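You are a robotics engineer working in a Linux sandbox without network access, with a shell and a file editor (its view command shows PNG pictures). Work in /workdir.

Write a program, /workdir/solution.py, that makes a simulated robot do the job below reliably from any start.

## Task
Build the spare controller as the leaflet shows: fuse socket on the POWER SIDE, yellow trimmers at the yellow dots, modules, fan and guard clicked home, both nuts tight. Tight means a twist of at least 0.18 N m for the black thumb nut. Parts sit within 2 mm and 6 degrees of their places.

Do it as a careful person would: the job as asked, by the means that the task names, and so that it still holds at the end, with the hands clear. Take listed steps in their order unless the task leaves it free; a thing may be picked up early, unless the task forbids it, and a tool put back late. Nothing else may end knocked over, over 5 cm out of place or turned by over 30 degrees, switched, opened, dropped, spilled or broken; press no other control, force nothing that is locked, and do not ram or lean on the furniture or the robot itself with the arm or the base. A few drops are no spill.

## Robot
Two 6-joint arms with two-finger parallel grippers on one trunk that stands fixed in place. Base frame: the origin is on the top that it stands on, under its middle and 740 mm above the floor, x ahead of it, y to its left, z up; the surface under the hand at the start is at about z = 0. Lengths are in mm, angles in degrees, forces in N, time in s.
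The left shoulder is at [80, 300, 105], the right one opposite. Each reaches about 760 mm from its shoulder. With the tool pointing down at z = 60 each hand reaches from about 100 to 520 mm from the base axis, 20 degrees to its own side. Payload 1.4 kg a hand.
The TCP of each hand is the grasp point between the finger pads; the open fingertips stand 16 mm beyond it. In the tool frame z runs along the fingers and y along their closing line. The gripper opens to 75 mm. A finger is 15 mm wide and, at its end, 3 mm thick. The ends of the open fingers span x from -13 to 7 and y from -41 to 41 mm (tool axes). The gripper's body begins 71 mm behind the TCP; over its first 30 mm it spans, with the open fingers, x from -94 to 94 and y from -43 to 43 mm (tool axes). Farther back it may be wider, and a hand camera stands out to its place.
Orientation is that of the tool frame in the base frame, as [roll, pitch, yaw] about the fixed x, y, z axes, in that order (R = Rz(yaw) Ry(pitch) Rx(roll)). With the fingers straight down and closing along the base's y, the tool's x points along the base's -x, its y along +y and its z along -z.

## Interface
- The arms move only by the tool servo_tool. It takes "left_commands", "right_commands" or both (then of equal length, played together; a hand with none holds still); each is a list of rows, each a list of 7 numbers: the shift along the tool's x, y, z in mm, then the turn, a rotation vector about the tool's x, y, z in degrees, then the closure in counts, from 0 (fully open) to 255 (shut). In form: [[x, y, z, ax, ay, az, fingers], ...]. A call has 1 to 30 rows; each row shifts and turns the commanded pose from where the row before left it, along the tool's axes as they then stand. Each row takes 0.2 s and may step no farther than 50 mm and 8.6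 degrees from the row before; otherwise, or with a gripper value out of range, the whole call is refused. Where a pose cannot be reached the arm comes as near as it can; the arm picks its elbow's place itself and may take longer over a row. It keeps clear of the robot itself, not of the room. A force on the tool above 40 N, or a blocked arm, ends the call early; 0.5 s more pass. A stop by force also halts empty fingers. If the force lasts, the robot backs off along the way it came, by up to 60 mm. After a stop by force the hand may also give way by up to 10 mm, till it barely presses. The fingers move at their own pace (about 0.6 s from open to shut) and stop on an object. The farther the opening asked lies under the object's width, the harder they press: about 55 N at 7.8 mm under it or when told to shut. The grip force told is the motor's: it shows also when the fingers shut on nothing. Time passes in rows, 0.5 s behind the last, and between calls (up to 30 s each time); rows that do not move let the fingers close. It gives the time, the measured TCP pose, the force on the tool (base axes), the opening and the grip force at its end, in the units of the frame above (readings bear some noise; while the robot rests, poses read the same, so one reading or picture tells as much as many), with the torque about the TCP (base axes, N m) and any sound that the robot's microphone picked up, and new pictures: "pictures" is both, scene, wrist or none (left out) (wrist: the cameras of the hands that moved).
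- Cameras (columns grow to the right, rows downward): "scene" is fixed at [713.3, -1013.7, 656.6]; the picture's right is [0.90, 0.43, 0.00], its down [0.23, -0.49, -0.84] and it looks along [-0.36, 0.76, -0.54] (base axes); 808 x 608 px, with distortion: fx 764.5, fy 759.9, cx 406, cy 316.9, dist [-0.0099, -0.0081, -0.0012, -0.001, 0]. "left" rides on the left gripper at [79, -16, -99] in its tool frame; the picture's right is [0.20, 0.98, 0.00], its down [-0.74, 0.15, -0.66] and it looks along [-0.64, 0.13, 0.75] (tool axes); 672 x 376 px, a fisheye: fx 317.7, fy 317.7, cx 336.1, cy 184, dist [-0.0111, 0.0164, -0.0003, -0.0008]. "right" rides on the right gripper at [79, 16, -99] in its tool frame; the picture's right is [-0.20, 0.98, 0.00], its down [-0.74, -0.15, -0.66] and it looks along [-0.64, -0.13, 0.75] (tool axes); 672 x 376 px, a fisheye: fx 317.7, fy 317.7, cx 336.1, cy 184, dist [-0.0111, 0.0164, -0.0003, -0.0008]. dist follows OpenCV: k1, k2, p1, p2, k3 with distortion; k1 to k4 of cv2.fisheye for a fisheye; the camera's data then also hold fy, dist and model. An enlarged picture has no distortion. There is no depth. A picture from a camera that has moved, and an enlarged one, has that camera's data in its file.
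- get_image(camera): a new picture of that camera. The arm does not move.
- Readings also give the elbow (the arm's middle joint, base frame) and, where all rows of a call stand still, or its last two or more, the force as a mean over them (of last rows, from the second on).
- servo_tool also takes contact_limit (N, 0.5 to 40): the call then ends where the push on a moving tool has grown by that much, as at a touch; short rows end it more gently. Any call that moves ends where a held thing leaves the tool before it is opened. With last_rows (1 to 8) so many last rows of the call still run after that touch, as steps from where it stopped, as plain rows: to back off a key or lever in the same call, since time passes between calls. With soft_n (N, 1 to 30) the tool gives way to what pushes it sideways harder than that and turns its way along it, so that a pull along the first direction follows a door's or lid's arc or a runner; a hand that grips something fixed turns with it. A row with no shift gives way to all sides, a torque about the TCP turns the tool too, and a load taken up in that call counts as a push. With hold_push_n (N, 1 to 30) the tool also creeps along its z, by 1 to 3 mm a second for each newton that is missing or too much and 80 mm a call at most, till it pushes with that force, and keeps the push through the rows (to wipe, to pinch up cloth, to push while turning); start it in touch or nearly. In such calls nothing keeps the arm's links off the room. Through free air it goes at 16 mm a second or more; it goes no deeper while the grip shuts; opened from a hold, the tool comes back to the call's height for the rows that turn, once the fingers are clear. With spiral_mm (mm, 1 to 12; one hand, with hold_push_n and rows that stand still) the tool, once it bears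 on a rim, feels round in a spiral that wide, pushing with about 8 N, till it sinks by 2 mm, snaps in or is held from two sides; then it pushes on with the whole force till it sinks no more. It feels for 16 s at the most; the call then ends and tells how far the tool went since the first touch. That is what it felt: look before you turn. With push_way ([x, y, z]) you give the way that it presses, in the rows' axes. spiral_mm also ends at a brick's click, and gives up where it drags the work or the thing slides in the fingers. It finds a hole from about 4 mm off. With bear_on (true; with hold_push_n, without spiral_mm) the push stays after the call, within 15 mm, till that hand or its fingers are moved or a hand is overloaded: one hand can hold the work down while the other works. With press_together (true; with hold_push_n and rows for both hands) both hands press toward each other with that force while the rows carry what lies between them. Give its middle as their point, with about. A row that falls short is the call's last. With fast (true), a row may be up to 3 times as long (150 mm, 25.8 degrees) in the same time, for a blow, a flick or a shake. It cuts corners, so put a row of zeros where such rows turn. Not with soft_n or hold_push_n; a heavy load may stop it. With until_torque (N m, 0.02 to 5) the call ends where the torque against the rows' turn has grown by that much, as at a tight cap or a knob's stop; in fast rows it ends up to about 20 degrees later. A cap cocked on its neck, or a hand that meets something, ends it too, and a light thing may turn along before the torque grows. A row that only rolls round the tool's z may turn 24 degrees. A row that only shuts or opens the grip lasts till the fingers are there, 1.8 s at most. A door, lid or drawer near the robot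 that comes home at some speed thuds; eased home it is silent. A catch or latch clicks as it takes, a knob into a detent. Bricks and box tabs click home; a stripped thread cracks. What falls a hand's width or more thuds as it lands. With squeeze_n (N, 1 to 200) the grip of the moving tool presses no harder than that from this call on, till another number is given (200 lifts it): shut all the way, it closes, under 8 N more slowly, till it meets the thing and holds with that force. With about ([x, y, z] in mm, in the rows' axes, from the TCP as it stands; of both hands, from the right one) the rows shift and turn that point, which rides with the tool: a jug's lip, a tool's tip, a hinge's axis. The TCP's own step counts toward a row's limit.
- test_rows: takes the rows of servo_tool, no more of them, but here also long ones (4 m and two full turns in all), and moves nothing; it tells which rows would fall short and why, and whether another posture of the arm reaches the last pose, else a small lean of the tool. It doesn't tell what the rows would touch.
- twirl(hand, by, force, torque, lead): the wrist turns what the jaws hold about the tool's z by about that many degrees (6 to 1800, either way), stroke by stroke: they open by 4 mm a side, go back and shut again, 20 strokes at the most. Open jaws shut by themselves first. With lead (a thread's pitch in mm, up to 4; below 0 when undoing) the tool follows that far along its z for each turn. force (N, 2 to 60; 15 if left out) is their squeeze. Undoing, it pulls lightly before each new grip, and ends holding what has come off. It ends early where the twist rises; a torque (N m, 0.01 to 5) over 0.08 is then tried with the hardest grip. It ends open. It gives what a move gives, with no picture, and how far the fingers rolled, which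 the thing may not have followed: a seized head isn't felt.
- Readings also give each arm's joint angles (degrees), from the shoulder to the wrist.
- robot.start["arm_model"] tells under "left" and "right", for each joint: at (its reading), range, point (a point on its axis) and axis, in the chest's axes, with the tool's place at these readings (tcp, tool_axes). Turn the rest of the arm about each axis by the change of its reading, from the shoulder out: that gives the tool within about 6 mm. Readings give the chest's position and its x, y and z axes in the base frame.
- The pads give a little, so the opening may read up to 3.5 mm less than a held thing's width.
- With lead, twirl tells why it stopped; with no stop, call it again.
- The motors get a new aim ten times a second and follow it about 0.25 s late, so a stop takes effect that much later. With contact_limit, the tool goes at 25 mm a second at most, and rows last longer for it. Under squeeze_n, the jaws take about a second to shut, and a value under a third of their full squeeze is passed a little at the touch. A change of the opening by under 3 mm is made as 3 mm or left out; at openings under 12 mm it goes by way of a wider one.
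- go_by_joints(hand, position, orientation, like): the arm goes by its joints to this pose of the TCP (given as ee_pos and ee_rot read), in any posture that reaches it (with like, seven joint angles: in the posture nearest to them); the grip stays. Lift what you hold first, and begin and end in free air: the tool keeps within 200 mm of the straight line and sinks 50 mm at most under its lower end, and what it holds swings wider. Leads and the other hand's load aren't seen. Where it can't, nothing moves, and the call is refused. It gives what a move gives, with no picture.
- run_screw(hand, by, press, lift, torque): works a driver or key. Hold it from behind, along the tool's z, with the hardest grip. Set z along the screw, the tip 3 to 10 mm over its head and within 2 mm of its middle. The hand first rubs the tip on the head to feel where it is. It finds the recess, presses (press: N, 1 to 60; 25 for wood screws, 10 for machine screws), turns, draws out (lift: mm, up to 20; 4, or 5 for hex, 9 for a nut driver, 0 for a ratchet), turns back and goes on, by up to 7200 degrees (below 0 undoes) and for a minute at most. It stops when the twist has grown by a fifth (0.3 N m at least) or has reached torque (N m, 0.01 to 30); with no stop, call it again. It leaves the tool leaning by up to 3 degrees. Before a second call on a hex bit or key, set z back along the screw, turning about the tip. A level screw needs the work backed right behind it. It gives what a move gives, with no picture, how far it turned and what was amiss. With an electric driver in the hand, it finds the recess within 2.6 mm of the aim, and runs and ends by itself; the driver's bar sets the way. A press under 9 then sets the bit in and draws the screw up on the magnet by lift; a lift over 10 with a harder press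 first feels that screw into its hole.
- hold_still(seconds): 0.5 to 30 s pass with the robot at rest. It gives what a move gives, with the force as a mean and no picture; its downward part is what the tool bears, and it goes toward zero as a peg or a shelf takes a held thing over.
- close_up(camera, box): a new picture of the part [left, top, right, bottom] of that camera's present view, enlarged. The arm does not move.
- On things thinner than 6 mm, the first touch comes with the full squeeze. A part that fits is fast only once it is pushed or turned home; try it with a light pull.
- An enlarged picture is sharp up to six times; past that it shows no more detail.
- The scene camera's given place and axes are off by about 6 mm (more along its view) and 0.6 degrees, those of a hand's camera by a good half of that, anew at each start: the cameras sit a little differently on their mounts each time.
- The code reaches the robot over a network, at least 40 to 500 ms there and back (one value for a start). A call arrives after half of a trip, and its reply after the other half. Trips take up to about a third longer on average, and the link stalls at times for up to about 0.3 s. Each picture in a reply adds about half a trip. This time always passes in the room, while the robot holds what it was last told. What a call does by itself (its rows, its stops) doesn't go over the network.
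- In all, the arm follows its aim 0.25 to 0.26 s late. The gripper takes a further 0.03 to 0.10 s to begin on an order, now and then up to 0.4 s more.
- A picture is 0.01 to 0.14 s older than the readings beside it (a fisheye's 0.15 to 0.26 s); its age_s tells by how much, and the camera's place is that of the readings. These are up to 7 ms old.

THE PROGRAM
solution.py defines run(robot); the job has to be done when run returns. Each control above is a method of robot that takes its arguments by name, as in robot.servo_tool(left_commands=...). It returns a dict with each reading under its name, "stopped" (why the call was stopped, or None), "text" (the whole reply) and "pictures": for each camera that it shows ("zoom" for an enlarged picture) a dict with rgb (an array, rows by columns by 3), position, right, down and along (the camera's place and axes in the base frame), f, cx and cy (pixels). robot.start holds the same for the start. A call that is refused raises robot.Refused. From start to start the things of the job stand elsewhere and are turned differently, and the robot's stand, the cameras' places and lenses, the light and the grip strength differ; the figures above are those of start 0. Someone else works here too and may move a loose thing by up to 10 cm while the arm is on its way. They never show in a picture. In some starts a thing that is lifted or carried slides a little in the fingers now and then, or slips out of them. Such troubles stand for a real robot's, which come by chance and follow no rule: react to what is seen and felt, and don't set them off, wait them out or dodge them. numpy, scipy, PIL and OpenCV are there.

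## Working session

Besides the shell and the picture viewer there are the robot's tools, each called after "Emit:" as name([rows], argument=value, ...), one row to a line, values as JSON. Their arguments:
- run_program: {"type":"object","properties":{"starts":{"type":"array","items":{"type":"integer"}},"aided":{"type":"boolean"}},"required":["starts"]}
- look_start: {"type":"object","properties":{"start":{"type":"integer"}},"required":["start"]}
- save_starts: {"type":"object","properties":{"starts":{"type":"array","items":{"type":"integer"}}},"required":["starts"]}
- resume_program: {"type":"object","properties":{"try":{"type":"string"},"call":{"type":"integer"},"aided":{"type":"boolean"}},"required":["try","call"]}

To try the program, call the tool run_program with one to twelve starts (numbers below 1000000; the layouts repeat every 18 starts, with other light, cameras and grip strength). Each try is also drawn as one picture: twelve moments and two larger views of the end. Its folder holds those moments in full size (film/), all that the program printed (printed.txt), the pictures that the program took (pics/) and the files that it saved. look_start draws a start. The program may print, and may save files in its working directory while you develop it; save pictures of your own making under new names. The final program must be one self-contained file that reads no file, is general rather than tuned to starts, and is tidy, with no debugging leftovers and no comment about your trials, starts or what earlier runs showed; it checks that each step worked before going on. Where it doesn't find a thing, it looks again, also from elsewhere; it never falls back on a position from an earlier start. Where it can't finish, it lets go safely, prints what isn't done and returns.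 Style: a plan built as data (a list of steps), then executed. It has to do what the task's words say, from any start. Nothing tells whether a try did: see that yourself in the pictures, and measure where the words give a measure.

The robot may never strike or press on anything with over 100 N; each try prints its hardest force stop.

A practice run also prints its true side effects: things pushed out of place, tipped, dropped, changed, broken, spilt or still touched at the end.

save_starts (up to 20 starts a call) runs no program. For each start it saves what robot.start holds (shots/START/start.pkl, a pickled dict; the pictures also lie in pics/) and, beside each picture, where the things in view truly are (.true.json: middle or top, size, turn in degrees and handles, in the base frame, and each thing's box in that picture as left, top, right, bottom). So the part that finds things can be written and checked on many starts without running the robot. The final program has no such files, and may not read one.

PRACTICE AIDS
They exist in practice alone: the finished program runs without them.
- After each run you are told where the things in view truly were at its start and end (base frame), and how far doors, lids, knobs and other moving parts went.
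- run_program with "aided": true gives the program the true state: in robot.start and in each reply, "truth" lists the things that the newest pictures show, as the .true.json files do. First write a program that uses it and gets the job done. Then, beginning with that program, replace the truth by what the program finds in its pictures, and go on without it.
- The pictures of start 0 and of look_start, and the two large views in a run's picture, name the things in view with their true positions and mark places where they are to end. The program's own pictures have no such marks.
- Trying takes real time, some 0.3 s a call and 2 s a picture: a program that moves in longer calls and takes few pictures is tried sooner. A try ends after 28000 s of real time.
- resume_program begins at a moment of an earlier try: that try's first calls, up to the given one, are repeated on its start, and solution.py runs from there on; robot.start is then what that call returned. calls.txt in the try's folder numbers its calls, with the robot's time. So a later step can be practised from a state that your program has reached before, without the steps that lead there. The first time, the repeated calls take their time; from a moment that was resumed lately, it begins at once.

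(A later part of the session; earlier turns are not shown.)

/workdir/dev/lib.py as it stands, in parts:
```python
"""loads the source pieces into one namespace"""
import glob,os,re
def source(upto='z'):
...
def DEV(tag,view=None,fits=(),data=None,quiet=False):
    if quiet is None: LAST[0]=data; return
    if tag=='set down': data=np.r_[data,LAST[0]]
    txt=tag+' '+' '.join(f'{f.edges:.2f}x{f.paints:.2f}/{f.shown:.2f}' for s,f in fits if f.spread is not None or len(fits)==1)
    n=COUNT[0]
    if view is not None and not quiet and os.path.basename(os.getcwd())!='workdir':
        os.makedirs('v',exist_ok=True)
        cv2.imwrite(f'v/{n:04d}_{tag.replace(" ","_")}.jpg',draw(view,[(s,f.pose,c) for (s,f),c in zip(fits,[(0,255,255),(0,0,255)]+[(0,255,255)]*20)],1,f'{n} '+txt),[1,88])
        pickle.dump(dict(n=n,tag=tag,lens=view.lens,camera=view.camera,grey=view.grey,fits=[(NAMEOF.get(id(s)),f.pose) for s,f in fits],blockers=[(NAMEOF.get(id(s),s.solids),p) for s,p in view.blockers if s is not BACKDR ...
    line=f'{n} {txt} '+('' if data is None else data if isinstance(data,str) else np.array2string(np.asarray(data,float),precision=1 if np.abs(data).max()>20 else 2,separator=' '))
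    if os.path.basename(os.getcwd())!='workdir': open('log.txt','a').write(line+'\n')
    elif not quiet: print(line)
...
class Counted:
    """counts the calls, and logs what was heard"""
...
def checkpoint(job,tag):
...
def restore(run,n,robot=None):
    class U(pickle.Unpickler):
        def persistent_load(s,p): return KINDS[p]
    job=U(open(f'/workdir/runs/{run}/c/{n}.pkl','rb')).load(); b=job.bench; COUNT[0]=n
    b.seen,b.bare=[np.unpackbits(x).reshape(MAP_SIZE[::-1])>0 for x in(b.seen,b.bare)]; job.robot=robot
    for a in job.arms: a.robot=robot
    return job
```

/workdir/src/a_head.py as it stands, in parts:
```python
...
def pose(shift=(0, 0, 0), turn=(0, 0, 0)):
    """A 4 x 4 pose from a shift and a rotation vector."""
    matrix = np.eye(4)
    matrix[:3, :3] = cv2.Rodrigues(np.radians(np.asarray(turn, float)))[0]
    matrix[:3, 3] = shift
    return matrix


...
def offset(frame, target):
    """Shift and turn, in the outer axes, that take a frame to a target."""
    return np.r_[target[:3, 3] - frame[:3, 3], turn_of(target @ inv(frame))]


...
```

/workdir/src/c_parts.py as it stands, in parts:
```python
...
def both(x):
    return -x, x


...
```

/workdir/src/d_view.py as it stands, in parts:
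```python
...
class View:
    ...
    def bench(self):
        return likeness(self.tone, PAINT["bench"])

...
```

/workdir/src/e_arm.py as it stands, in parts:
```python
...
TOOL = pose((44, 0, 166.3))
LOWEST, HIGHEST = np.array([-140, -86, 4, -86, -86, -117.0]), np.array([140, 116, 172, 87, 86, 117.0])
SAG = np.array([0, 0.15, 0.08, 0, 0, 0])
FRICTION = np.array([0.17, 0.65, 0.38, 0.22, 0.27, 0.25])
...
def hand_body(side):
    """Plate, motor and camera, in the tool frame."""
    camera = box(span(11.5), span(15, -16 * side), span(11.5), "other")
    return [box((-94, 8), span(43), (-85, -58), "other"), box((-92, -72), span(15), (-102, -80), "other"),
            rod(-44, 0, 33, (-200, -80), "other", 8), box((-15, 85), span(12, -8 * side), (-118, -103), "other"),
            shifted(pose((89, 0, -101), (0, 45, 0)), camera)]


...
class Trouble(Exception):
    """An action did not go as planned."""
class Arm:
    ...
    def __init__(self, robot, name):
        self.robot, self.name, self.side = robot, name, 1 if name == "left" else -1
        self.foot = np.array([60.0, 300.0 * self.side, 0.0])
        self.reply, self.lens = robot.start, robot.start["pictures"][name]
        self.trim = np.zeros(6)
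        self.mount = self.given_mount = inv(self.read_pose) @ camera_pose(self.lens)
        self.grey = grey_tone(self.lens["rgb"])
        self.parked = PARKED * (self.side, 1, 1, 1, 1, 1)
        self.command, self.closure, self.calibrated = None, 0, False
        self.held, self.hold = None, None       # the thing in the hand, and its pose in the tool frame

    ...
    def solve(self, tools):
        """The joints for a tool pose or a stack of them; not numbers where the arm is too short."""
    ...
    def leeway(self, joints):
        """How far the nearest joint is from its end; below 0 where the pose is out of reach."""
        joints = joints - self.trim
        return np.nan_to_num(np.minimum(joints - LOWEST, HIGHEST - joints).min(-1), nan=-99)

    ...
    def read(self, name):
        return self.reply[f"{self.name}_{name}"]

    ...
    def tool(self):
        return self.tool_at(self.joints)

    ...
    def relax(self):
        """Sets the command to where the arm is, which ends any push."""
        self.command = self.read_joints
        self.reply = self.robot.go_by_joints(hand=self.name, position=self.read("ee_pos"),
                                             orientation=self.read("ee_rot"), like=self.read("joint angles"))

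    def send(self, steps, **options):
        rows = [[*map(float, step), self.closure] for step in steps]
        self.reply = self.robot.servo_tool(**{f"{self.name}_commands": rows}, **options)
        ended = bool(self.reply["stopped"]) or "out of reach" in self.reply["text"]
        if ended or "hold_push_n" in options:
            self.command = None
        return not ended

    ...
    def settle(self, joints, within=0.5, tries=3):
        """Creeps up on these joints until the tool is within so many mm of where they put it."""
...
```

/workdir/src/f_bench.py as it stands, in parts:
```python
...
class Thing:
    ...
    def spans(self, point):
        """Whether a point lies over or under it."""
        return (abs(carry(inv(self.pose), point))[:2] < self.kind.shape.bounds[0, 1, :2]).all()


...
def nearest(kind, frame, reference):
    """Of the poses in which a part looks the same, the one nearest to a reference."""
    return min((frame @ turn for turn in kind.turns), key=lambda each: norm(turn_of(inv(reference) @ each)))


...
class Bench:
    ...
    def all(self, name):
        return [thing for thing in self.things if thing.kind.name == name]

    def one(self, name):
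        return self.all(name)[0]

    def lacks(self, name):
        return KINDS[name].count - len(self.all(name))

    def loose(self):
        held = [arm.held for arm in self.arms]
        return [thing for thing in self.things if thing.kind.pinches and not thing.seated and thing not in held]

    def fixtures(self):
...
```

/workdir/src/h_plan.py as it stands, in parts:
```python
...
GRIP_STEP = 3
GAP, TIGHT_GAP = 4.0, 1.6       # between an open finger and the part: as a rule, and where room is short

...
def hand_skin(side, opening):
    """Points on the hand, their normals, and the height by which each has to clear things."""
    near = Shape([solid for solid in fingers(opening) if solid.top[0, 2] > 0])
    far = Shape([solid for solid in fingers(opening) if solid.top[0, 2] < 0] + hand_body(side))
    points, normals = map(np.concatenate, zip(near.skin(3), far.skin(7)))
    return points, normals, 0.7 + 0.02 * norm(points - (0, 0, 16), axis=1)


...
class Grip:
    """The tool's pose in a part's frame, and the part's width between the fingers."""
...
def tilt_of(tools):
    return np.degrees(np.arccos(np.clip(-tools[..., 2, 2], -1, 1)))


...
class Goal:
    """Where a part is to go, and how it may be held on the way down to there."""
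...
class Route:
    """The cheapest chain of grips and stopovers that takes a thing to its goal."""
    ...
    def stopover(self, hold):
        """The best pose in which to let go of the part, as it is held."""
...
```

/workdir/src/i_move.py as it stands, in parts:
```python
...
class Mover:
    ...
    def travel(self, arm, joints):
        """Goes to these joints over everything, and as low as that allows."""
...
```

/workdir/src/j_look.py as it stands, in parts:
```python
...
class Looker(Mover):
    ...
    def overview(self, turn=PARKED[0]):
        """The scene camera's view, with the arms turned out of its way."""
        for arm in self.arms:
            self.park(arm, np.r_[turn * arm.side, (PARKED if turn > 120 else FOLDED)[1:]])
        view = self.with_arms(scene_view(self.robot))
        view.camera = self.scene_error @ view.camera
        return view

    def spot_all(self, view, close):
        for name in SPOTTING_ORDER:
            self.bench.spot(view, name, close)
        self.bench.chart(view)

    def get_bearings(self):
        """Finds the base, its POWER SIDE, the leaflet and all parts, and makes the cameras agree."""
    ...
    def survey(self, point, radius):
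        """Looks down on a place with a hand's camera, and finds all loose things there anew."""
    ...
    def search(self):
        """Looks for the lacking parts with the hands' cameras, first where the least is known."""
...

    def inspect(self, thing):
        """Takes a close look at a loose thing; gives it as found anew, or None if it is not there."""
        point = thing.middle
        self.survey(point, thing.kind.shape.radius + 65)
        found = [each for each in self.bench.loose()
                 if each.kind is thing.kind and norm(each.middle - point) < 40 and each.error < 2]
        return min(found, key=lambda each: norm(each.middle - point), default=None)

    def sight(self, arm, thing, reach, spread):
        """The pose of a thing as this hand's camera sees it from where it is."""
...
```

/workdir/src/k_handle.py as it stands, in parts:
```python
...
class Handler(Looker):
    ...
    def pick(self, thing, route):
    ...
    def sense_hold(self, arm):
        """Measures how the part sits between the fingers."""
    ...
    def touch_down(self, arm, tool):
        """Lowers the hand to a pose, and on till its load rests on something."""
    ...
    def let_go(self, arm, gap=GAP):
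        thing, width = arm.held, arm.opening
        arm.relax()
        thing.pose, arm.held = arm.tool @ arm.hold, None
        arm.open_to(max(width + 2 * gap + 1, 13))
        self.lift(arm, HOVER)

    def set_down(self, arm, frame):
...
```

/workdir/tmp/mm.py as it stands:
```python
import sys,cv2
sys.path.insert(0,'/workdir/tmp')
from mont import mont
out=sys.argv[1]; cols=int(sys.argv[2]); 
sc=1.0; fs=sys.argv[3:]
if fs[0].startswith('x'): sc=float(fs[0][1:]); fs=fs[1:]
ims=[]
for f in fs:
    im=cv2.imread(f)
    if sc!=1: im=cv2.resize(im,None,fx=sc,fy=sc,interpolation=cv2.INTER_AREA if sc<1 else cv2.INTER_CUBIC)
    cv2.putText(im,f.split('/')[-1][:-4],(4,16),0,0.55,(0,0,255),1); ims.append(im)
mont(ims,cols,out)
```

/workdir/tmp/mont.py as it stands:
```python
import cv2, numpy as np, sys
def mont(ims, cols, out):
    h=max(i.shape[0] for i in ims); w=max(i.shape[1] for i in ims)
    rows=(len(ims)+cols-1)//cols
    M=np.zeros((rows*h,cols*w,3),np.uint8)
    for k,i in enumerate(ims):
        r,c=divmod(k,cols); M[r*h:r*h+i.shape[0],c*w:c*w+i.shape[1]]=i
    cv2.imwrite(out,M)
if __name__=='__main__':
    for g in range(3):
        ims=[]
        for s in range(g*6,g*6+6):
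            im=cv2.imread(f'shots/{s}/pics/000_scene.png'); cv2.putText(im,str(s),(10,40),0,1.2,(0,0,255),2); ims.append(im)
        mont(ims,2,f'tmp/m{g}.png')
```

```bash
cd /workdir
cat > src/l_fit.py <<'E'


# ---------------------------------------------------------------- fitting

NUT_TORQUE, THREAD_PITCH = 0.26, 1.0


@dataclass
class Step:
    """One part to be fitted."""
    title: str
    part: str
    host: str           # what it goes on
    seat: tuple         # its place in the host's frame
    fasten: str         # how it goes home: it rests, clicks or screws
    mouth: float        # how far above its place it first meets what guides it
    headroom: float     # how far above its place it clears everything
    tilt: float = 6     # how far the hand may lean


def module(title, part, socket):
    return Step(title, part, "board", (*socket, BOARD_TOP), "click", SOCKET_TOP - BOARD_TOP, 30)


PLAN = [
    Step("board", "board", "base", (0, 0, POST_TOP), "rest", 42, 70, tilt=25),
    *[module(f"driver {number}", "driver", socket) for number, socket in enumerate(DRIVER_SOCKETS, 1)],
    module("radio", "radio", RADIO_SOCKET),
    module("terminal block", "terminal block", TERMINAL_SOCKET),
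    module("fuse", "fuse", FUSE_SOCKET),
    Step("hood", "hood", "base", (0, 0, RIM), "rest", STUD_TOP - RIM - HOOD_TOP + 3, 62, tilt=25),
    Step("fan", "fan", "hood", (0, 0, HOOD_TOP), "click", 9.7, 22, tilt=10),
    Step("guard", "guard", "hood", (0, 0, HOOD_TOP + 19.2), "click", 3, 18, tilt=10),
    *[Step(f"nut {number}", "nut", "hood", (x, 0, HOOD_TOP), "screw", STUD_TOP - RIM - HOOD_TOP, 30, tilt=1)
      for number, x in enumerate(both(STUD_X), 1)],
]


class Fitter(Handler):
    """Puts a held part on its seat."""

    def goal(self, step):
        seat = self.bench.one(step.host).pose @ pose(step.seat)
        return Goal([seat @ turn for turn in KINDS[step.part].turns], step.headroom, step.tilt)

    def over(self, arm, seat, height):
        """The joints that hold the part at a height over its seat."""
        return arm.solve(seat @ pose(height * UP) @ inv(arm.hold))

    def height(self, arm, seat):
        return (inv(seat) @ arm.tool @ arm.hold)[2, 3]

    def lower(self, arm, seat, start, end):
        heights = np.linspace(start, end, 1 + int(np.ceil(abs(start - end) / 4)))
        self.go(arm, [self.over(arm, seat, height) for height in heights], stride=6)

    def look_again(self, arm, step, seat):
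        """Measures the hold, and gives the seat as the hand's camera sees it from where it is."""
        host = self.bench.one(step.host)
        inner = nearest(KINDS[step.part], host.pose @ pose(step.seat), seat)
        self.sense_hold(arm)
        seat = self.sight(arm, host, 6, (2, 0.7)) @ inv(host.pose) @ inner
        DEV("line up", data=offset(np.eye(4), inv(seat) @ arm.tool @ arm.hold))
        return seat

    def enter(self, arm, step, seat):
        """Takes the part into its mouth; gives its seat."""
        self.travel(arm, self.over(arm, seat, step.headroom))
        seat = self.look_again(arm, step, seat)
        self.lower(arm, seat, step.headroom, step.mouth + 4)
        for _ in range(3):
            seat = self.look_again(arm, step, seat)
            self.lower(arm, seat, step.mouth + 4, step.mouth + 2.5)
            arm.settle(self.over(arm, seat, step.mouth + 2.5), 0.7)
            DEV("before", data=offset(np.eye(4), inv(seat) @ arm.tool @ arm.hold))
            self.lower(arm, seat, step.mouth, step.mouth - 6.5)
            DEV("enter", data=np.r_[offset(np.eye(4), inv(seat) @ arm.tool @ arm.hold), arm.read("ft_force")])
            if self.height(arm, seat) < step.mouth - 3:
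                return seat
            self.lower(arm, seat, step.mouth + 7, step.mouth + 4)
        self.lower(arm, seat, step.mouth + 1, step.mouth)
        self.press(arm, seat, 8, spiral_mm=4)
        arm.relax()
        if self.height(arm, seat) > step.mouth - 2:
            raise Trouble(f"the {step.part} does not go in")
        return seat

    def press(self, arm, seat, force, **options):
        way = -seat[:3, 2] @ arm.tool[:3, :3]
        arm.send([np.zeros(6)] * 8, hold_push_n=force, push_way=way.tolist(), **options)
        DEV("pushed", data=np.r_[offset(np.eye(4), inv(seat) @ arm.tool @ arm.hold), force, arm.read("ft_force")])

    def rest(self, arm, seat):
        self.lower(arm, seat, self.height(arm, seat), 5)
        self.touch_down(arm, seat @ inv(arm.hold))

    def click(self, arm, seat):
        for force in (18, 24, 30, 30):
            if arm.snapped:
                return
            self.press(arm, seat, force)
        if not arm.snapped:
            raise Trouble(f"the {arm.held.kind.name} does not click home")

    def check(self, arm, step, thing):
        """Makes sure by a look that a part sits in its place."""
        host = self.bench.one(step.host)
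        seen = self.sight(arm, thing, 4, (2, 1.5))
        seat = self.sight(arm, host, 6, (2, 0.7)) @ pose(step.seat)
        miss = offset(np.eye(4), inv(nearest(thing.kind, seat, seen)) @ seen)
        DEV("CHECK " + step.title, data=miss)
        thing.pose = seen
        if norm(miss[:2]) > 3 or abs(miss[2]) > 4 or norm(miss[3:]) > 6:
            raise Trouble(f"the {step.part} does not sit in its place")
        thing.pose, thing.seated, thing.error = nearest(thing.kind, host.pose @ pose(step.seat), seen), True, 1.0
E
cat > src/m_job.py <<'E'


# ---------------------------------------------------------------- the job

class Job(Fitter):
    """Works through the plan, and starts a step afresh when something goes wrong in it."""

    def find(self, thing):
        """A loose thing of this one's kind, as a close look shows it."""
        for _ in range(3):
            found = self.inspect(thing)
            if found:
                return found
            if thing in self.bench.things:
                self.bench.things.remove(thing)
            self.look_for(thing.kind.name, thing.middle)
            thing = min(self.bench.loose(thing.kind.name), key=lambda each: norm(each.middle - thing.middle))
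        raise Trouble(f"the {thing.kind.name} is not to be made out")

    def take(self, thing, goal, direct):
        """Picks a thing up as the first stage of its way to the goal."""
        route = Route(self.bench, thing, goal, self.random, direct)
        if route.cost == np.inf:
            raise Trouble(f"the {thing.kind.name} cannot be taken hold of")
        DEV("route " + thing.kind.name + " " + route.room.arm.name, data=np.r_[route.cost, route.gap, route.grip.width, tilt_of(thing.pose @ route.approach), thing.middle])
        self.route = route
        self.pick(thing, route)
        return route.room.arm

    def fetch(self, step):
        """Gets a part for this step into a hand, held so that it can be fitted; gives arm and seat."""
        goal = self.goal(step)
        thing = min(self.bench.loose(step.part), key=lambda each: norm(each.middle - goal.poses[0][:3, 3]))
        for _ in range(6):
            thing = self.find(thing)
            arm = self.take(thing, goal, direct=True)
            costs = goal.costs(self.route.room, [Grip(inv(arm.hold), self.route.grip.width)], give=1.5)[:, 0]
            if costs.min() < np.inf:
                return arm, goal.poses[costs.argmin()]
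            self.set_down(arm, self.route.stopover(arm.hold))
        raise Trouble(f"the {step.part} cannot be brought into a fit hold")

    def clear_way(self, step):
        """Takes out whatever else lies in or on the work."""
        base = self.bench.one("base")
        while strays := [thing for thing in self.bench.loose() if base.spans(thing.middle) and thing.kind.name != step.part]:
            thing = self.find(strays[0])
            if base.spans(thing.middle):
                arm = self.take(thing, self.any_goal(thing), direct=False)
                self.set_down(arm, self.route.stopover(arm.hold))

    def any_goal(self, thing):
        """Where a thing is to go in the end."""
        step = next(step for step in PLAN if step.part == thing.kind.name)
        seat = self.bench.one("base").pose @ pose((*step.seat[:2], 30))
        return Goal([seat @ turn for turn in thing.kind.turns], step.headroom, step.tilt)

    def fit(self, step):
        self.clear_way(step)
        arm, seat = self.fetch(step)
        checkpoint(self, step.title + " held")
        thing, arm.snapped = arm.held, False
        seat = self.enter(arm, step, seat)
        {"rest": self.rest, "click": self.click}[step.fasten](arm, seat)
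        self.let_go(arm)
        self.check(arm, step, thing)
        checkpoint(self, step.title + " done")
E
python3 - <<'E'
p='src/f_bench.py'; s=open(p).read()
s=s.replace('''    def loose(self):
        held = [arm.held for arm in self.arms]
        return [thing for thing in self.things if thing.kind.pinches and not thing.seated and thing not in held]
''','''    def loose(self, name=None):
        held = [arm.held for arm in self.arms]
        return [thing for thing in (self.all(name) if name else self.things)
                if thing.kind.pinches and not thing.seated and thing not in held]
''')
open(p,'w').write(s)
p='src/e_arm.py'; s=open(p).read()
s=s.replace('''        self.command, self.closure, self.calibrated = None, 0, False
''','''        self.command, self.closure, self.calibrated, self.snapped = None, 0, False, False
''')
s=s.replace('''        ended = bool(self.reply["stopped"])''','''        self.snapped |= any(sound in self.reply["text"] for sound in ("heard: snap", "heard: click"))
        ended = bool(self.reply["stopped"])''')
open(p,'w').write(s)
p='src/j_look.py'; s=open(p).read()
s=s.replace('''    def inspect(self, thing):''','''    def look_for(self, name, point):
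        """Finds a lost thing: round about where it was, then from afar, then everywhere."""
        self.survey(point, 150)
        if self.bench.lacks(name):
            self.spot_all(self.overview(), close=False)
        self.search()

    def inspect(self, thing):''')
open(p,'w').write(s)
E
cat > solution.py <<'E'
import sys; sys.path.insert(0,'/workdir/dev')
from lib import *
def run(robot):
    job=Job(Counted(robot)); job.get_bearings(); checkpoint(job,'bearings')
    for step in PLAN[:10]: job.fit(step)
E
```

```text
(no output)
```

Emit:
run_program(starts=[11])

```text
start 11: the program crashed; ended at 256 s after 148 calls; force stops 0; side effects: wc driver2 is still touched; picture: runs/023_start11/film.png
truly, at the start (base frame, mm): circuit board middle [138.0, 111.0, 10.0], turned 88.0 degrees; blue hood middle [385.0, 349.0, 23.0], turned -83.0 degrees; motor driver middle [463.0, -218.0, 8.0], turned -82.0 degrees; motor driver middle [234.0, -72.0, 8.0], turned 163.0 degrees; motor driver middle [149.0, -6.0, 8.0], turned -174.0 degrees; motor driver middle [460.0, -285.0, 8.0], turned 175.0 degrees; motor driver middle [103.0, -56.0, 8.0], turned -154.0 degrees; red fuse middle [361.0, -64.0, 4.0], turned 137.0 degrees; terminal block middle [475.0, -39.0, 7.0], turned -132.0 degrees; radio module middle [155.0, -110.0, 8.0], turned 161.0 degrees; black fan middle [436.0, -109.0, 10.0], turned 170.0 degrees; white fan guard middle [382.0, -337.0, 5.0], turned 111.0 degrees; black thumb nut middle [418.0, 102.0, 8.0], turned -90.0 degrees; black thumb nut middle [451.0, 23.0, 8.0], turned 155.0 degrees; t-shaped letter middle [345.0, -455.0, 9.0], turned 175.0 degrees; l-shaped letter middle [260.0, -455.0, 9.0], turned 80.0 degrees
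truly, at the end (base frame, mm): circuit board middle [295.0, 50.0, 20.0], turned -90.0 degrees; blue hood middle [385.0, 349.0, 23.0], turned -83.0 degrees; motor driver middle [463.0, -218.0, 8.0], turned -82.0 degrees; motor driver middle [322.0, 102.0, 24.0], turned -90.0 degrees; motor driver middle [97.0, -137.0, 112.0], turned 175.0 degrees; motor driver middle [460.0, -285.0, 8.0], turned 175.0 degrees; motor driver middle [103.0, -56.0, 8.0], turned -154.0 degrees; red fuse middle [361.0, -64.0, 4.0], turned 137.0 degrees; terminal block middle [475.0, -39.0, 7.0], turned -132.0 degrees; radio module middle [155.0, -110.0, 8.0], turned 161.0 degrees; black fan middle [436.0, -109.0, 10.0], turned 170.0 degrees; white fan guard middle [382.0, -337.0, 5.0], turned 111.0 degrees; black thumb nut middle [418.0, 102.0, 8.0], turned -90.0 degrees; black thumb nut middle [451.0, 23.0, 8.0], turned 155.0 degrees; l-shaped letter middle [260.0, -455.0, 9.0], turned 80.0 degrees; t-shaped letter middle [345.0, -455.0, 9.0], turned 175.0 degrees
Traceback (most recent call last):
  File "solution.py", line 5, in run
    for step in PLAN[:10]: job.fit(step)
                           ~~~~~~~^^^^^^
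  File "solution_src", line 1836, in fit
  File "solution_src", line 1816, in fetch
  File "solution_src", line 1657, in set_down
  File "solution_src", line 1387, in travel
  File "solution_src", line 1352, in go
lib.Trouble: the left arm was stopped: out of reach
```

```bash
cd /workdir; cut -c1-150 runs/023_start11/log.txt | grep -vE '^[0-9]+ (spot|lag|trim|calibrate|survey)' | tail -150
```

```text
19 mount 0.90x0.98/0.15 [-2.72  0.02  3.17 -0.18  0.07  0.12]
29 CHECKPOINT bearings  
32 route board left  [  1.    4.   30.    0.8 133.5 108.5   8.9]
35 sight board 0.92x0.78/0.93 [-1.59  1.62  1.54 -0.42 -0.92 -0.08]
40 at grip  [ 0.56 -0.29 -0.3  -0.19 -0.09  0.3   0.32  0.  ]
41 shut  [29.4 30.  -0.3 -0.3  0.7 -0.3 -0.1  0.2]
43 hold board 0.88x0.71/0.86 [-0.2 -0.9  0.2 -0.3  0.1 -0.2 29.4]
43 CHECKPOINT board held  
46 hold board 0.90x0.75/0.83 [-0.   0.7 -0.  -0.1 -0.1  0.1 29.4]
47 sight base 0.83x0.93/0.54 [ 0.42 -0.21 -0.2  -0.07 -0.17  0.16]
47 line up  [-0.4  0.6 72.4  0.1 -0.1 -0.8]
49 hold board 0.90x0.75/0.82 [-0.2  0.2 -0.1 -0.   0.   0.  29.4]
50 sight base 0.79x0.92/0.56 [ 0.12 -0.15 -0.26 -0.05 -0.26  0.08]
50 line up  [-0.9  0.3 46.2 -0.   0.1  0.1]
54 before  [-0.  -0.1 43.9 -0.   0.   0.1]
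55 enter  [-0.3  0.4 35.3 -0.  -0.1  0.1 -1.5  0.4 -0.3]
57    >  servo_tool stopped in row 5 (left hand): the force on the tool changed by as much as was asked; the commanded pose now lies on the row's line
57 touch  [ 8.   -0.87  0.38  1.03  0.01  0.14 -0.04  0.   -0.4  -0.2 ]
61 sight board 0.92x0.82/0.82 [ 0.44  0.25  0.19 -0.06  0.06  0.14]
62 sight base 0.83x0.88/0.82 [ 0.09  0.12  0.25 -0.08 -0.14  0.1 ]
62 CHECK board  [-0.55 -0.37  0.7  -0.07 -0.03  0.08]
62 CHECKPOINT board done  
65 route driver left  [  3.1   4.   14.2  43.1 226.  -76.    8. ]
68 sight driver 0.98x0.82/1.00 [ 1.84 -0.92  1.77 -0.4   0.55  0.84]
73 at grip  [-0.5  0.  -1.9  0.4  0.1 -0.  42.9 -0.7]
75 shut  [12.6  14.2  -0.74  1.02 -1.65  0.47  0.1  -0.08]
77 hold driver 0.99x0.64/0.72 [-0.37 -0.05 -0.35 -0.94  0.98 -0.63 12.6 ]
77 set down  [500.9 438.7   0.9  -8.   41.8   1.9   1. ]
80 touch  [ 8.    1.34  0.84 -0.36  0.02 -0.66 -0.08 -0.4   0.8   1.9 ]
86 route driver left  [  1.    4.   14.2   0.1 503.2 443.4  12.1]
89 sight driver 0.96x0.71/1.00 [ 1.23  0.61 -1.29  0.81  0.31 -0.05]
94 at grip  [-1.1   0.32 -2.98 -0.07  0.2   0.1   0.92 -0.01]
96 shut  [12.8  14.2  -0.1  -0.66 -0.29 -0.01  0.12 -0.01]
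98 hold driver 0.96x0.58/0.75 [-0.66 -1.12  0.42  0.16 -0.41  0.2  12.8 ]
98 CHECKPOINT driver 1 held  
101 hold driver 0.97x0.86/0.77 [ 0.59  0.33 -0.25  0.22 -0.16  0.07 12.8 ]
102 sight board 0.88x0.75/0.62 [-1.64  0.54  0.1   0.16 -0.2   0.08]
102 line up  [-0.3  1.2 30.7 -0.4 -0.5 -0.1]
104 hold driver 0.98x0.78/0.75 [ 0.12  0.24 -0.24 -0.03  0.02  0.04 12.8 ]
105 sight board 0.88x0.77/0.60 [-1.94  0.54 -0.07  0.15 -0.12  0.06]
105 line up  [ 0.    1.32 12.29  0.22 -0.37 -0.13]
106 before  [-0.1  -0.1   9.05  0.02 -0.07 -0.13]
107 enter  [ 0.14 -0.1   0.88 -0.08  0.03 -0.13  0.6  -0.9   6.1 ]
108    >  servo_tool heard: snap
108 pushed  [-0.65  0.53 -1.36  0.82  0.14 -0.15 18.   -0.3   0.1  14.7 ]
112 sight driver 0.96x0.80/0.95 [ 0.55  0.23  1.29 -1.13  0.64  0.23]
113 sight board 0.91x0.73/0.71 [-0.49  1.63  0.55  0.17 -0.11  0.2 ]
113 CHECK driver 1  [ 0.27 -0.08  0.78  0.29 -1.01 -0.05]
113 CHECKPOINT driver 1 done  
116 route driver left  [  3.6   4.   22.    2.  140.4  -8.2   8. ]
119 sight driver 0.92x0.91/1.00 [ 2.91 -0.72 -1.42 -0.34 -0.54  0.35]
124 at grip  [-0.23 -0.05 -0.63 -0.04 -0.    0.12  1.55  0.03]
125 shut  [20.8 22.  -0.4 -0.5  0.2  0.1 -0.2  0. ]
127 hold driver 0.97x0.89/0.95 [-0.7  0.1  0.1 -0.1  1.5  0.3 20.8]
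127 set down  [189.5 -82.1   8.8   0.    0.7   2.6  -0.1]
130    >  servo_tool stopped in row 10 (left hand): the force on the tool changed by as much as was asked; the commanded pose now lies on the row's li
130 touch  [ 8.   -0.74  1.37 -1.09 -0.04 -0.    0.06 -0.4   1.3   0.  ]
136 route driver left  [  2.4   4.   14.2  49.1 182.7 -69.6   8. ]
139 sight driver 0.97x0.83/1.00 [-0.06 -0.19  2.21 -0.01  0.37  0.89]
142 at grip  [-0.3  1.5 -1.4  0.2  0.1 -0.1 49.1 -0.8]
144 shut  [12.8  14.2  -0.33  1.47 -1.12  0.51  0.03 -0.12]
146 hold driver 0.66x0.73/0.74 [-0.4  -0.25 -1.16  0.06 -1.1  -0.39 12.8 ]
146 set down  [  90.3 -137.3    0.5   -5.    40.7    1.4    1. ]
148    >  servo_tool left hand out of reach, approached as far as the arm can: row 8 (row 8: the arm would meet the robot's body; short by 18.0 mm and
```

```bash
cd /workdir; tail -22 runs/023_start11/replies.txt | cut -c1-600; cat runs/*/replies.txt | grep -h "out of reach" | cut -c1-330 | sort | uniq -c | sort -rn | head; grep -rh "robot's body\|meet the" runs/*/printed.txt | cut -c1-250 | head
```

```text
--- 148 servo_tool {'left_commands': 11}
time_s: 255.9
left_ee_pos: [80.2, -146.6, 138.9]
left_ee_rot: [176.1, -41.1, -2.8]
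left_ft_force: [-0.2, -0.7, 0.1]
left_moment: [0.03, 0.03, -0.01]
left_gripper_width: 12.8
left_finger_force: 56.9
left_joint angles: [105.8, 43.4, 0.0, 57.7, 85.1, 130.9, -76.1]
left_elbow: [5.0, 106.1, 296.9]
left hand out of reach, approached as far as the arm can: row 8 (row 8: the arm would meet the robot's body; short by 18.0 mm and 2.0 degrees)
right_ee_pos: [-158.3, -514.7, 344.1]
right_ee_rot: [-179.9, 39.9, 44.7]
right_ft_force: [-0.7, 0.0, 0.2]
right_moment: [-0.01, 0.01, -0.01]
right_gripper_width: 75.0
right_finger_force: 0.1
right_joint angles: [-135.5, -0.6, 0.0, 56.3, 84.4, 89.9, -0.2]
right_elbow: [48.1, -311.9, 368.8]
left joints allow a turn about the tool's z of: [40.0, -20.0]
chest position: [-0.1, 0.0, 105.1]
chest axes: [[1.0, 0.0, 0.0], [0.0, 1.0, 0.0], [0.0, 0.0, 1.0]]
      1 left hand out of reach, approached as far as the arm can: row 8 (row 8: the arm would meet the robot's body; short by 18.0 mm and 2.0 degrees)
```

```bash
cd /workdir; ls runs/023_start11/film; python3 tmp/mm.py tmp/a.png 2 x0.9 $(ls runs/023_start11/film/* | tail -2)
```

```text
00_0s.png
01_14s.png
02_27s.png
03_41s.png
04_81s.png
05_97s.png
06_121s.png
07_138s.png
08_165s.png
09_185s.png
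10_238s.png
11_256s.png
```

View /workdir/tmp/a.png

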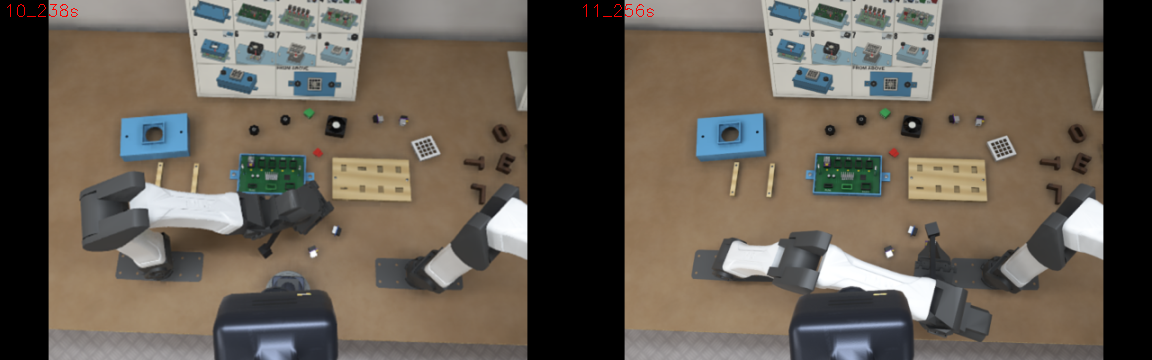

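```bash
cd /workdir; python3 - <<'E'
p='src/e_arm.py'; s=open(p).read()
s=s.replace('''LOWEST, HIGHEST = np.array([-140, -86, 4, -86, -86, -117.0]), np.array([140, 116, 172, 87, 86, 117.0])
''','''# The left arm's ranges; turned farther inward, it would meet the robot's pole.
LOWEST, HIGHEST = np.array([-91, -86, 4, -86, -86, -117.0]), np.array([140, 116, 172, 87, 86, 117.0])
''')
s=s.replace("        joints = joints - self.trim\n        return np.nan_to_num","        joints = (joints - self.trim) * (self.side, 1, 1, 1, 1, 1)\n        return np.nan_to_num")
open(p,'w').write(s)
p='src/h_plan.py'; s=open(p).read()
s=s.replace('''if solid.top[0, 2] < 0] + hand_body(side))
''','''if solid.top[0, 2] < 0] + hand_body(side) + [WRIST])
''')
s=s.replace('''GAP, TIGHT_GAP =''','''WRIST = rod(-44, 0, 55, (-260, -160), "other", 8)
GAP, TIGHT_GAP =''')
open(p,'w').write(s)
E
cat > solution.py <<'E'
import sys; sys.path.insert(0,'/workdir/dev')
from lib import *
def run(robot):
    job=restore('023_start11',113,Counted(robot))
    for step in PLAN[2:10]: job.fit(step)
E
python3 - <<'E'
s=open('/workdir/dev/lib.py').read()
s=s.replace("line=f'{n} {txt} '","line=f'{n} {txt} '+(f'[wall {time.time()-T0:.0f} cpu {time.process_time():.0f}] ' if tag.startswith('CHECKP') else '')")
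s=s.replace("import glob,os,re","import glob,os,re,time\nT0=time.time()")
open('/workdir/dev/lib.py','w').write(s)
E
```

```text
(no output)
```

Emit:
resume_program(try="023_start11", call=113)

```text
start 11: the program crashed; ended at 762 s after 339 calls; force stops 0; side effects: none; picture: runs/024_start11/film.png
truly, at the start (base frame, mm): circuit board middle [138.0, 111.0, 10.0], turned 88.0 degrees; blue hood middle [385.0, 349.0, 23.0], turned -83.0 degrees; motor driver middle [463.0, -218.0, 8.0], turned -82.0 degrees; motor driver middle [234.0, -72.0, 8.0], turned 163.0 degrees; motor driver middle [149.0, -6.0, 8.0], turned -174.0 degrees; motor driver middle [460.0, -285.0, 8.0], turned 175.0 degrees; motor driver middle [103.0, -56.0, 8.0], turned -154.0 degrees; red fuse middle [361.0, -64.0, 4.0], turned 137.0 degrees; terminal block middle [475.0, -39.0, 7.0], turned -132.0 degrees; radio module middle [155.0, -110.0, 8.0], turned 161.0 degrees; black fan middle [436.0, -109.0, 10.0], turned 170.0 degrees; white fan guard middle [382.0, -337.0, 5.0], turned 111.0 degrees; black thumb nut middle [418.0, 102.0, 8.0], turned -90.0 degrees; black thumb nut middle [451.0, 23.0, 8.0], turned 155.0 degrees; t-shaped letter middle [345.0, -455.0, 9.0], turned 175.0 degrees; l-shaped letter middle [260.0, -455.0, 9.0], turned 80.0 degrees
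truly, at the end (base frame, mm): circuit board middle [295.0, 49.0, 20.0], turned -90.0 degrees; blue hood middle [385.0, 349.0, 23.0], turned -83.0 degrees; motor driver middle [322.0, 23.0, 24.0], turned -90.0 degrees; motor driver middle [322.0, 101.0, 24.0], turned -90.0 degrees; motor driver middle [322.0, 75.0, 24.0], turned -89.0 degrees; motor driver middle [322.0, -3.0, 24.0], turned -90.0 degrees; motor driver middle [322.0, 49.0, 24.0], turned -90.0 degrees; red fuse middle [361.0, -64.0, 4.0], turned 137.0 degrees; terminal block middle [475.0, -39.0, 7.0], turned -132.0 degrees; radio module middle [263.0, 3.0, 22.0], turned -90.0 degrees; black fan middle [436.0, -109.0, 10.0], turned 170.0 degrees; white fan guard middle [382.0, -337.0, 5.0], turned 111.0 degrees; black thumb nut middle [418.0, 102.0, 8.0], turned -90.0 degrees; black thumb nut middle [451.0, 23.0, 8.0], turned 155.0 degrees; leaflet middle [614.0, 50.0, 133.0], turned -90.0 degrees; t-shaped letter middle [345.0, -455.0, 9.0], turned 175.0 degrees
Traceback (most recent call last):
  File "solution.py", line 5, in run
    for step in PLAN[2:10]: job.fit(step)
                            ~~~~~~~^^^^^^
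  File "solution_src", line 1838, in fit
  File "solution_src", line 1814, in fetch
  File "solution_src", line 1802, in take
lib.Trouble: the terminal block cannot be taken hold of
```

```bash
cd /workdir; cut -c1-130 runs/024_start11/log.txt | grep -vE '^[0-9]+ (spot|lag|trim|calibrate|survey|at grip|line up|sight board)|as much as was asked' | tail -150
```

```text
116 route driver left  [  3.7   4.   22.    5.  140.7  -7.9   8. ]
119 sight driver 0.93x0.90/1.00 [ 1.32 -1.05  0.52  0.66 -0.05  0.89]
126 shut  [20.8 22.  -0.  -0.4  1.2 -0.2 -0.1  0.1]
128 hold driver 0.97x0.90/0.95 [-0.3 -0.2  1.9  0.2  0.2  0.1 20.8]
128 set down  [417.1 209.9   8.8   0.    4.9   2.7  -0.1]
131 touch  [ 8.    0.26  0.16 -2.96 -0.23 -0.56 -0.07 -1.5  -1.1   2.7 ]
137 route driver left  [  2.5   4.   14.2  49.  405.8 210.3   8. ]
140 sight driver 0.94x0.83/1.00 [ 0.43 -0.82  0.77  0.06  0.25  0.98]
144 shut  [12.6  14.2  -1.77  0.1  -0.9   0.2   0.49 -0.06]
146 hold driver 0.89x0.82/0.74 [-0.97  0.05  0.27 -0.74  1.18 -0.63 12.6 ]
146 set down  [232.4 188.5   0.2  -2.   41.3   1.3   1. ]
149 touch  [ 8.    3.44  1.99  2.81  1.67 -2.03 -0.7  -0.3   0.6  -1.2 ]
155 route driver left  [  1.    4.   14.    0.1 237.5 190.5  12.1]
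158 sight driver 0.90x0.79/1.00 [-0.82 -0.16 -0.11 -0.22 -0.36  0.25]
164 shut  [13.   14.    1.11 -0.14  0.61  0.16 -0.27  0.  ]
166 hold driver 0.96x0.80/0.89 [ 0.08  0.1   0.71 -0.77  0.13 -0.08 13.  ]
166 CHECKPOINT driver 2 held  [wall 190 cpu 26] 
169 hold driver 0.88x0.74/0.85 [-0.17 -0.46 -0.18  0.38 -0.46  0.22 13.  ]
172 hold driver 0.96x0.75/0.83 [-0.53  0.16  1.16 -0.03 -0.04  0.   13.  ]
177 before  [-0.16 -0.65  9.8   0.   -0.01 -0.  ]
178 enter  [ 0.24  0.54  0.22 -0.1  -0.01 -0.   -0.1  -0.2   3.2 ]
179 pushed  [ 0.99 -0.07 -1.28 -0.09 -1.02  0.09 18.    1.6   0.1  15.6 ]
180    >  servo_tool heard: snap
180 pushed  [ 0.9 -0.4 -2.9  0.3 -1.5  0.2 24.   0.1  0.1 22.6]
184 sight driver 0.97x0.85/0.96 [-0.44 -0.2   0.98  0.97  0.27 -0.24]
185 CHECK driver 2  [ 0.2  -0.   -0.01  0.02 -0.58  0.2 ]
185 CHECKPOINT driver 2 done  [wall 218 cpu 28] 
188 route driver left  [  3.7   4.   22.    2.   95.1 -58.4   8. ]
191 sight driver 0.93x0.92/1.00 [ 1.78 -0.33 -1.13 -0.53 -0.44  0.25]
198 shut  [21.  22.   0.4  0.5  0.9 -0.  -0.1 -0. ]
200 hold driver 0.97x0.89/0.95 [ 0.  -0.  -0.3 -0.1  0.4  0.3 21. ]
200 set down  [398.1  27.3   8.8   0.    1.7   2.7  -0.1]
203 touch  [ 8.   -2.9  -0.63  2.22 -0.05 -0.15  0.01 -1.    1.    0.5 ]
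209 route driver left  [  2.4   4.   14.2  49.1 394.4  39.7   8. ]
212 sight driver 0.97x0.82/1.00 [-0.26 -0.71  0.09  0.7  -0.2   1.12]
219 shut  [12.8  14.2   1.02 -0.42  1.58 -0.07 -0.36 -0.09]
221 hold driver 0.92x0.78/0.72 [-0.32 -0.53  0.58 -0.89 -1.61 -0.18 12.8 ]
221 set down  [207.4 187.9   0.4  -4.   42.7   1.4   1. ]
224 touch  [ 8.   -0.08  0.96  2.86  0.75 -0.15 -0.13  0.1  -1.9  -0.7 ]
230 route driver left  [  1.    4.   14.    0.1 206.3 187.4  12.1]
233 sight driver 0.96x0.81/1.00 [ 1.77 -1.99 -2.13 -0.37 -0.51  0.67]
237 shut  [12.8  14.   -0.96  0.17 -0.19 -0.18 -0.02 -0.45]
239 hold driver 0.95x0.76/0.83 [ 0.03 -0.01 -0.02  0.57  0.13  0.32 12.8 ]
239 CHECKPOINT driver 3 held  [wall 305 cpu 52] 
242 hold driver 0.98x0.81/0.83 [ 0.3  -0.42 -0.78 -0.08  0.62 -0.11 12.8 ]
245 hold driver 0.95x0.74/0.83 [-0.13  0.48 -0.07 -0.07  0.07  0.05 12.8 ]
247 before  [-0.18 -0.01  9.6  -0.03 -0.16 -0.02]
248 enter  [ 0.36  0.17  0.55 -0.23  0.24 -0.11  1.1  -1.4   2.4 ]
249 pushed  [ 0.42  0.09 -1.12  0.07 -0.46 -0.03 18.    1.6   0.9  15.8 ]
250 pushed  [ 0.4 -0.2 -2.2  0.4 -1.1 -0.1 24.   1.1  0.1 20.6]
251    >  servo_tool heard: snap
251 pushed  [ 0.  -0.8 -4.6  0.4 -1.5  0.  30.   1.1  2.  27.6]
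255 sight driver 0.99x0.83/0.96 [-0.08  0.12  1.7   1.16  0.25 -0.09]
256 CHECK driver 3  [ 0.18 -0.14  0.49  0.3  -0.47 -0.17]
256 CHECKPOINT driver 3 done  [wall 331 cpu 54] 
259 route driver right  [   3.6    4.    14.2   48.8  458.1 -225.5    8. ]
266 mount 0.82x0.99/0.15 [-1.49 -2.05  2.07 -0.03 -0.03  0.1 ]
279 sight driver 0.97x0.66/1.00 [-5.83  0.78 -4.48 -0.31  0.75 -0.21]
286 shut  [12.8  14.2   0.71 -0.42  1.65 -0.11 -0.37  0.34]
288 hold driver 0.89x0.79/0.52 [-0.04  0.11  0.45 -0.01  4.76 -0.41 12.8 ]
288 set down  [ 188.1 -158.     0.1   -1.    39.1    1.5    1. ]
291 touch  [ 8.   -0.51 -4.35  3.79 -1.5   0.35  0.24 -0.3  -2.    0.9 ]
297 route driver left  [   1.1    4.    14.     0.2  189.5 -162.7   12.1]
305 sight driver 0.89x0.83/1.00 [ 0.38  1.79  1.21 -0.37  1.18 -0.39]
311 shut  [13.   14.   -0.47  0.43  0.1   0.09 -0.1   0.25]
313 hold driver 0.91x0.71/0.86 [ 0.95 -1.15  0.3   0.03  0.93 -0.35 13.  ]
313 CHECKPOINT driver 4 held  [wall 417 cpu 74] 
316 hold driver 0.95x0.75/0.85 [ 0.24  1.   -1.18 -0.08 -0.03  0.35 13.  ]
319 hold driver 0.95x0.74/0.84 [ 0.07  0.18  0.91  0.34  0.94  0.17 13.  ]
323 before  [-0.26  0.42  9.14 -0.11  0.13  0.05]
324 enter  [ 1.3  -0.15  1.88  0.2  -0.17 -0.07  1.   -1.4   1.  ]
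325 pushed  [ 1.31 -0.28 -1.85  0.8  -0.87 -0.12 18.    0.4   0.4  14.5 ]
326    >  servo_tool heard: snap
326 pushed  [ 0.9 -0.3 -3.5  1.  -1.5 -0.1 24.   1.8 -0.1 21.4]
330 sight driver 0.98x0.83/0.96 [ 0.18  0.24  2.2   1.06  0.56 -0.23]
331 CHECK driver 4  [ 0.02 -0.25  0.33  0.37 -0.49 -0.28]
331 CHECKPOINT driver 4 done  [wall 448 cpu 76] 
338 route driver right  [   2.8    4.    14.2   43.   447.6 -292.4    8. ]
341 sight driver 0.96x0.84/1.00 [ 2.42 -1.02 -4.74 -0.71  1.18 -0.38]
346 shut  [12.8  14.2   0.25 -1.33 -0.66  0.    0.07 -0.16]
348 hold driver 0.98x0.53/0.52 [ 0.4   0.22 -0.3   0.01 -0.55 -0.1  12.6 ]
348 set down  [ 398.6 -181.8    1.    -9.    42.5    1.7    1. ]
351 touch  [ 8.    0.69  0.49 -3.64  0.18 -0.39 -0.29  0.8  -0.3   2.1 ]
352 touch  [16.    0.4   0.43 -4.62  1.13 -0.07 -0.78 -0.1  -1.4   4.4 ]
358 route driver right  [   1.     4.    14.     0.1  400.4 -181.9   12.1]
361 sight driver 0.91x0.78/1.00 [ 2.8   0.33 -5.1   0.65  0.08  0.83]
368 shut  [13.   14.   -1.5  -0.82 -0.42 -0.08  0.54 -0.05]
370 hold driver 0.99x0.70/0.83 [-1.38 -0.03 -0.7  -0.26 -1.38  0.96 13.  ]
370 CHECKPOINT driver 5 held  [wall 511 cpu 92] 
373 hold driver 0.96x0.72/0.83 [ 0.2   0.11  0.14 -0.39  0.82 -0.34 13.  ]
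376 hold driver 0.97x0.73/0.83 [-0.31 -0.18 -0.19 -0.05 -0.11 -0.18 13.  ]
379 before  [ 0.1  -0.3   9.69 -0.13 -0.11  0.02]
380 enter  [-1.15 -1.3   2.31 -0.01  0.18  0.01 -2.   -1.1  -0.8 ]
381 pushed  [-1.4  -1.41 -2.79  0.21  0.98 -0.1  18.    1.9   0.3  14.6 ]
382    >  servo_tool heard: snap
382 pushed  [-1.5 -1.1 -4.7  0.4  1.6 -0.3 24.   4.   0.1 20.3]
386 sight driver 0.97x0.84/0.97 [ 1.38  0.5   2.28 -1.03  0.13  0.41]
387 CHECK driver 5  [-0.63  1.32  0.32  0.53  0.48  0.3 ]
387 CHECKPOINT driver 5 done  [wall 538 cpu 94] 
390 route radio left  [   2.6    4.    18.    48.2  144.  -114.4    8. ]
397 sight radio 0.78x0.83/1.00 [ 3.24  2.03  2.22  0.2   0.22 -1.26]
403 shut  [16.8  18.    0.23  0.26  0.07 -0.09  0.01  0.25]
405 hold radio 0.83x0.74/0.74 [-0.26 -1.2   1.15 -0.86  1.02 -0.59 16.8 ]
405 set down  [185.3 161.5   0.1  -1.   40.1   1.4   1. ]
408 touch  [ 8.    1.01 -3.57 -0.52 -2.2   0.26  0.14 -0.2   1.8   5.  ]
414 route radio left  [  1.    4.   12.4   0.1 188.3 159.7  10.1]
417 sight radio 0.87x0.83/1.00 [-0.4  -1.77 -0.39  0.09 -1.   -0.14]
422 shut  [12.   12.4  -0.77  0.11  0.97 -0.21 -0.02  0.08]
424 hold radio 0.97x0.78/0.71 [ 0.39 -0.07 -0.11 -0.82  0.63 -0.26 12.  ]
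424 CHECKPOINT radio held  [wall 594 cpu 107] 
427 hold radio 0.92x0.73/0.76 [ 0.57 -0.52 -0.01 -0.19  0.75 -0.1  12.  ]
430 hold radio 0.87x0.71/0.73 [-0.09 -0.03  0.29  0.26  0.03  0.13 12.  ]
432 before  [ 0.17  0.43  8.88 -0.11  0.01 -0.11]
433 enter  [ 0.45  0.31  5.38 -0.11  0.01 -0.11  1.   -1.9   5.2 ]
435 hold radio 0.89x0.81/0.70 [-0.42 -0.25  0.91  0.57 -1.94  0.28 12.  ]
438 before  [-0.47 -0.11  9.35 -0.14  0.12  0.02]
439 enter  [ 0.6   0.5   3.6   0.06 -0.28  0.02  1.1   0.8   1.3 ]
440    >  servo_tool heard: snap
440 pushed  [ 0.05  1.13 -3.99  0.66 -0.67  0.11 18.    0.   -1.2  13.6 ]
444 sight radio 0.93x0.80/0.94 [ 0.56  0.17  2.32 -0.86 -0.05 -0.21]
445 CHECK radio  [-0.11  0.07  1.43 -0.58 -1.53 -0.5 ]
445 CHECKPOINT radio done  [wall 626 cpu 109] 
```

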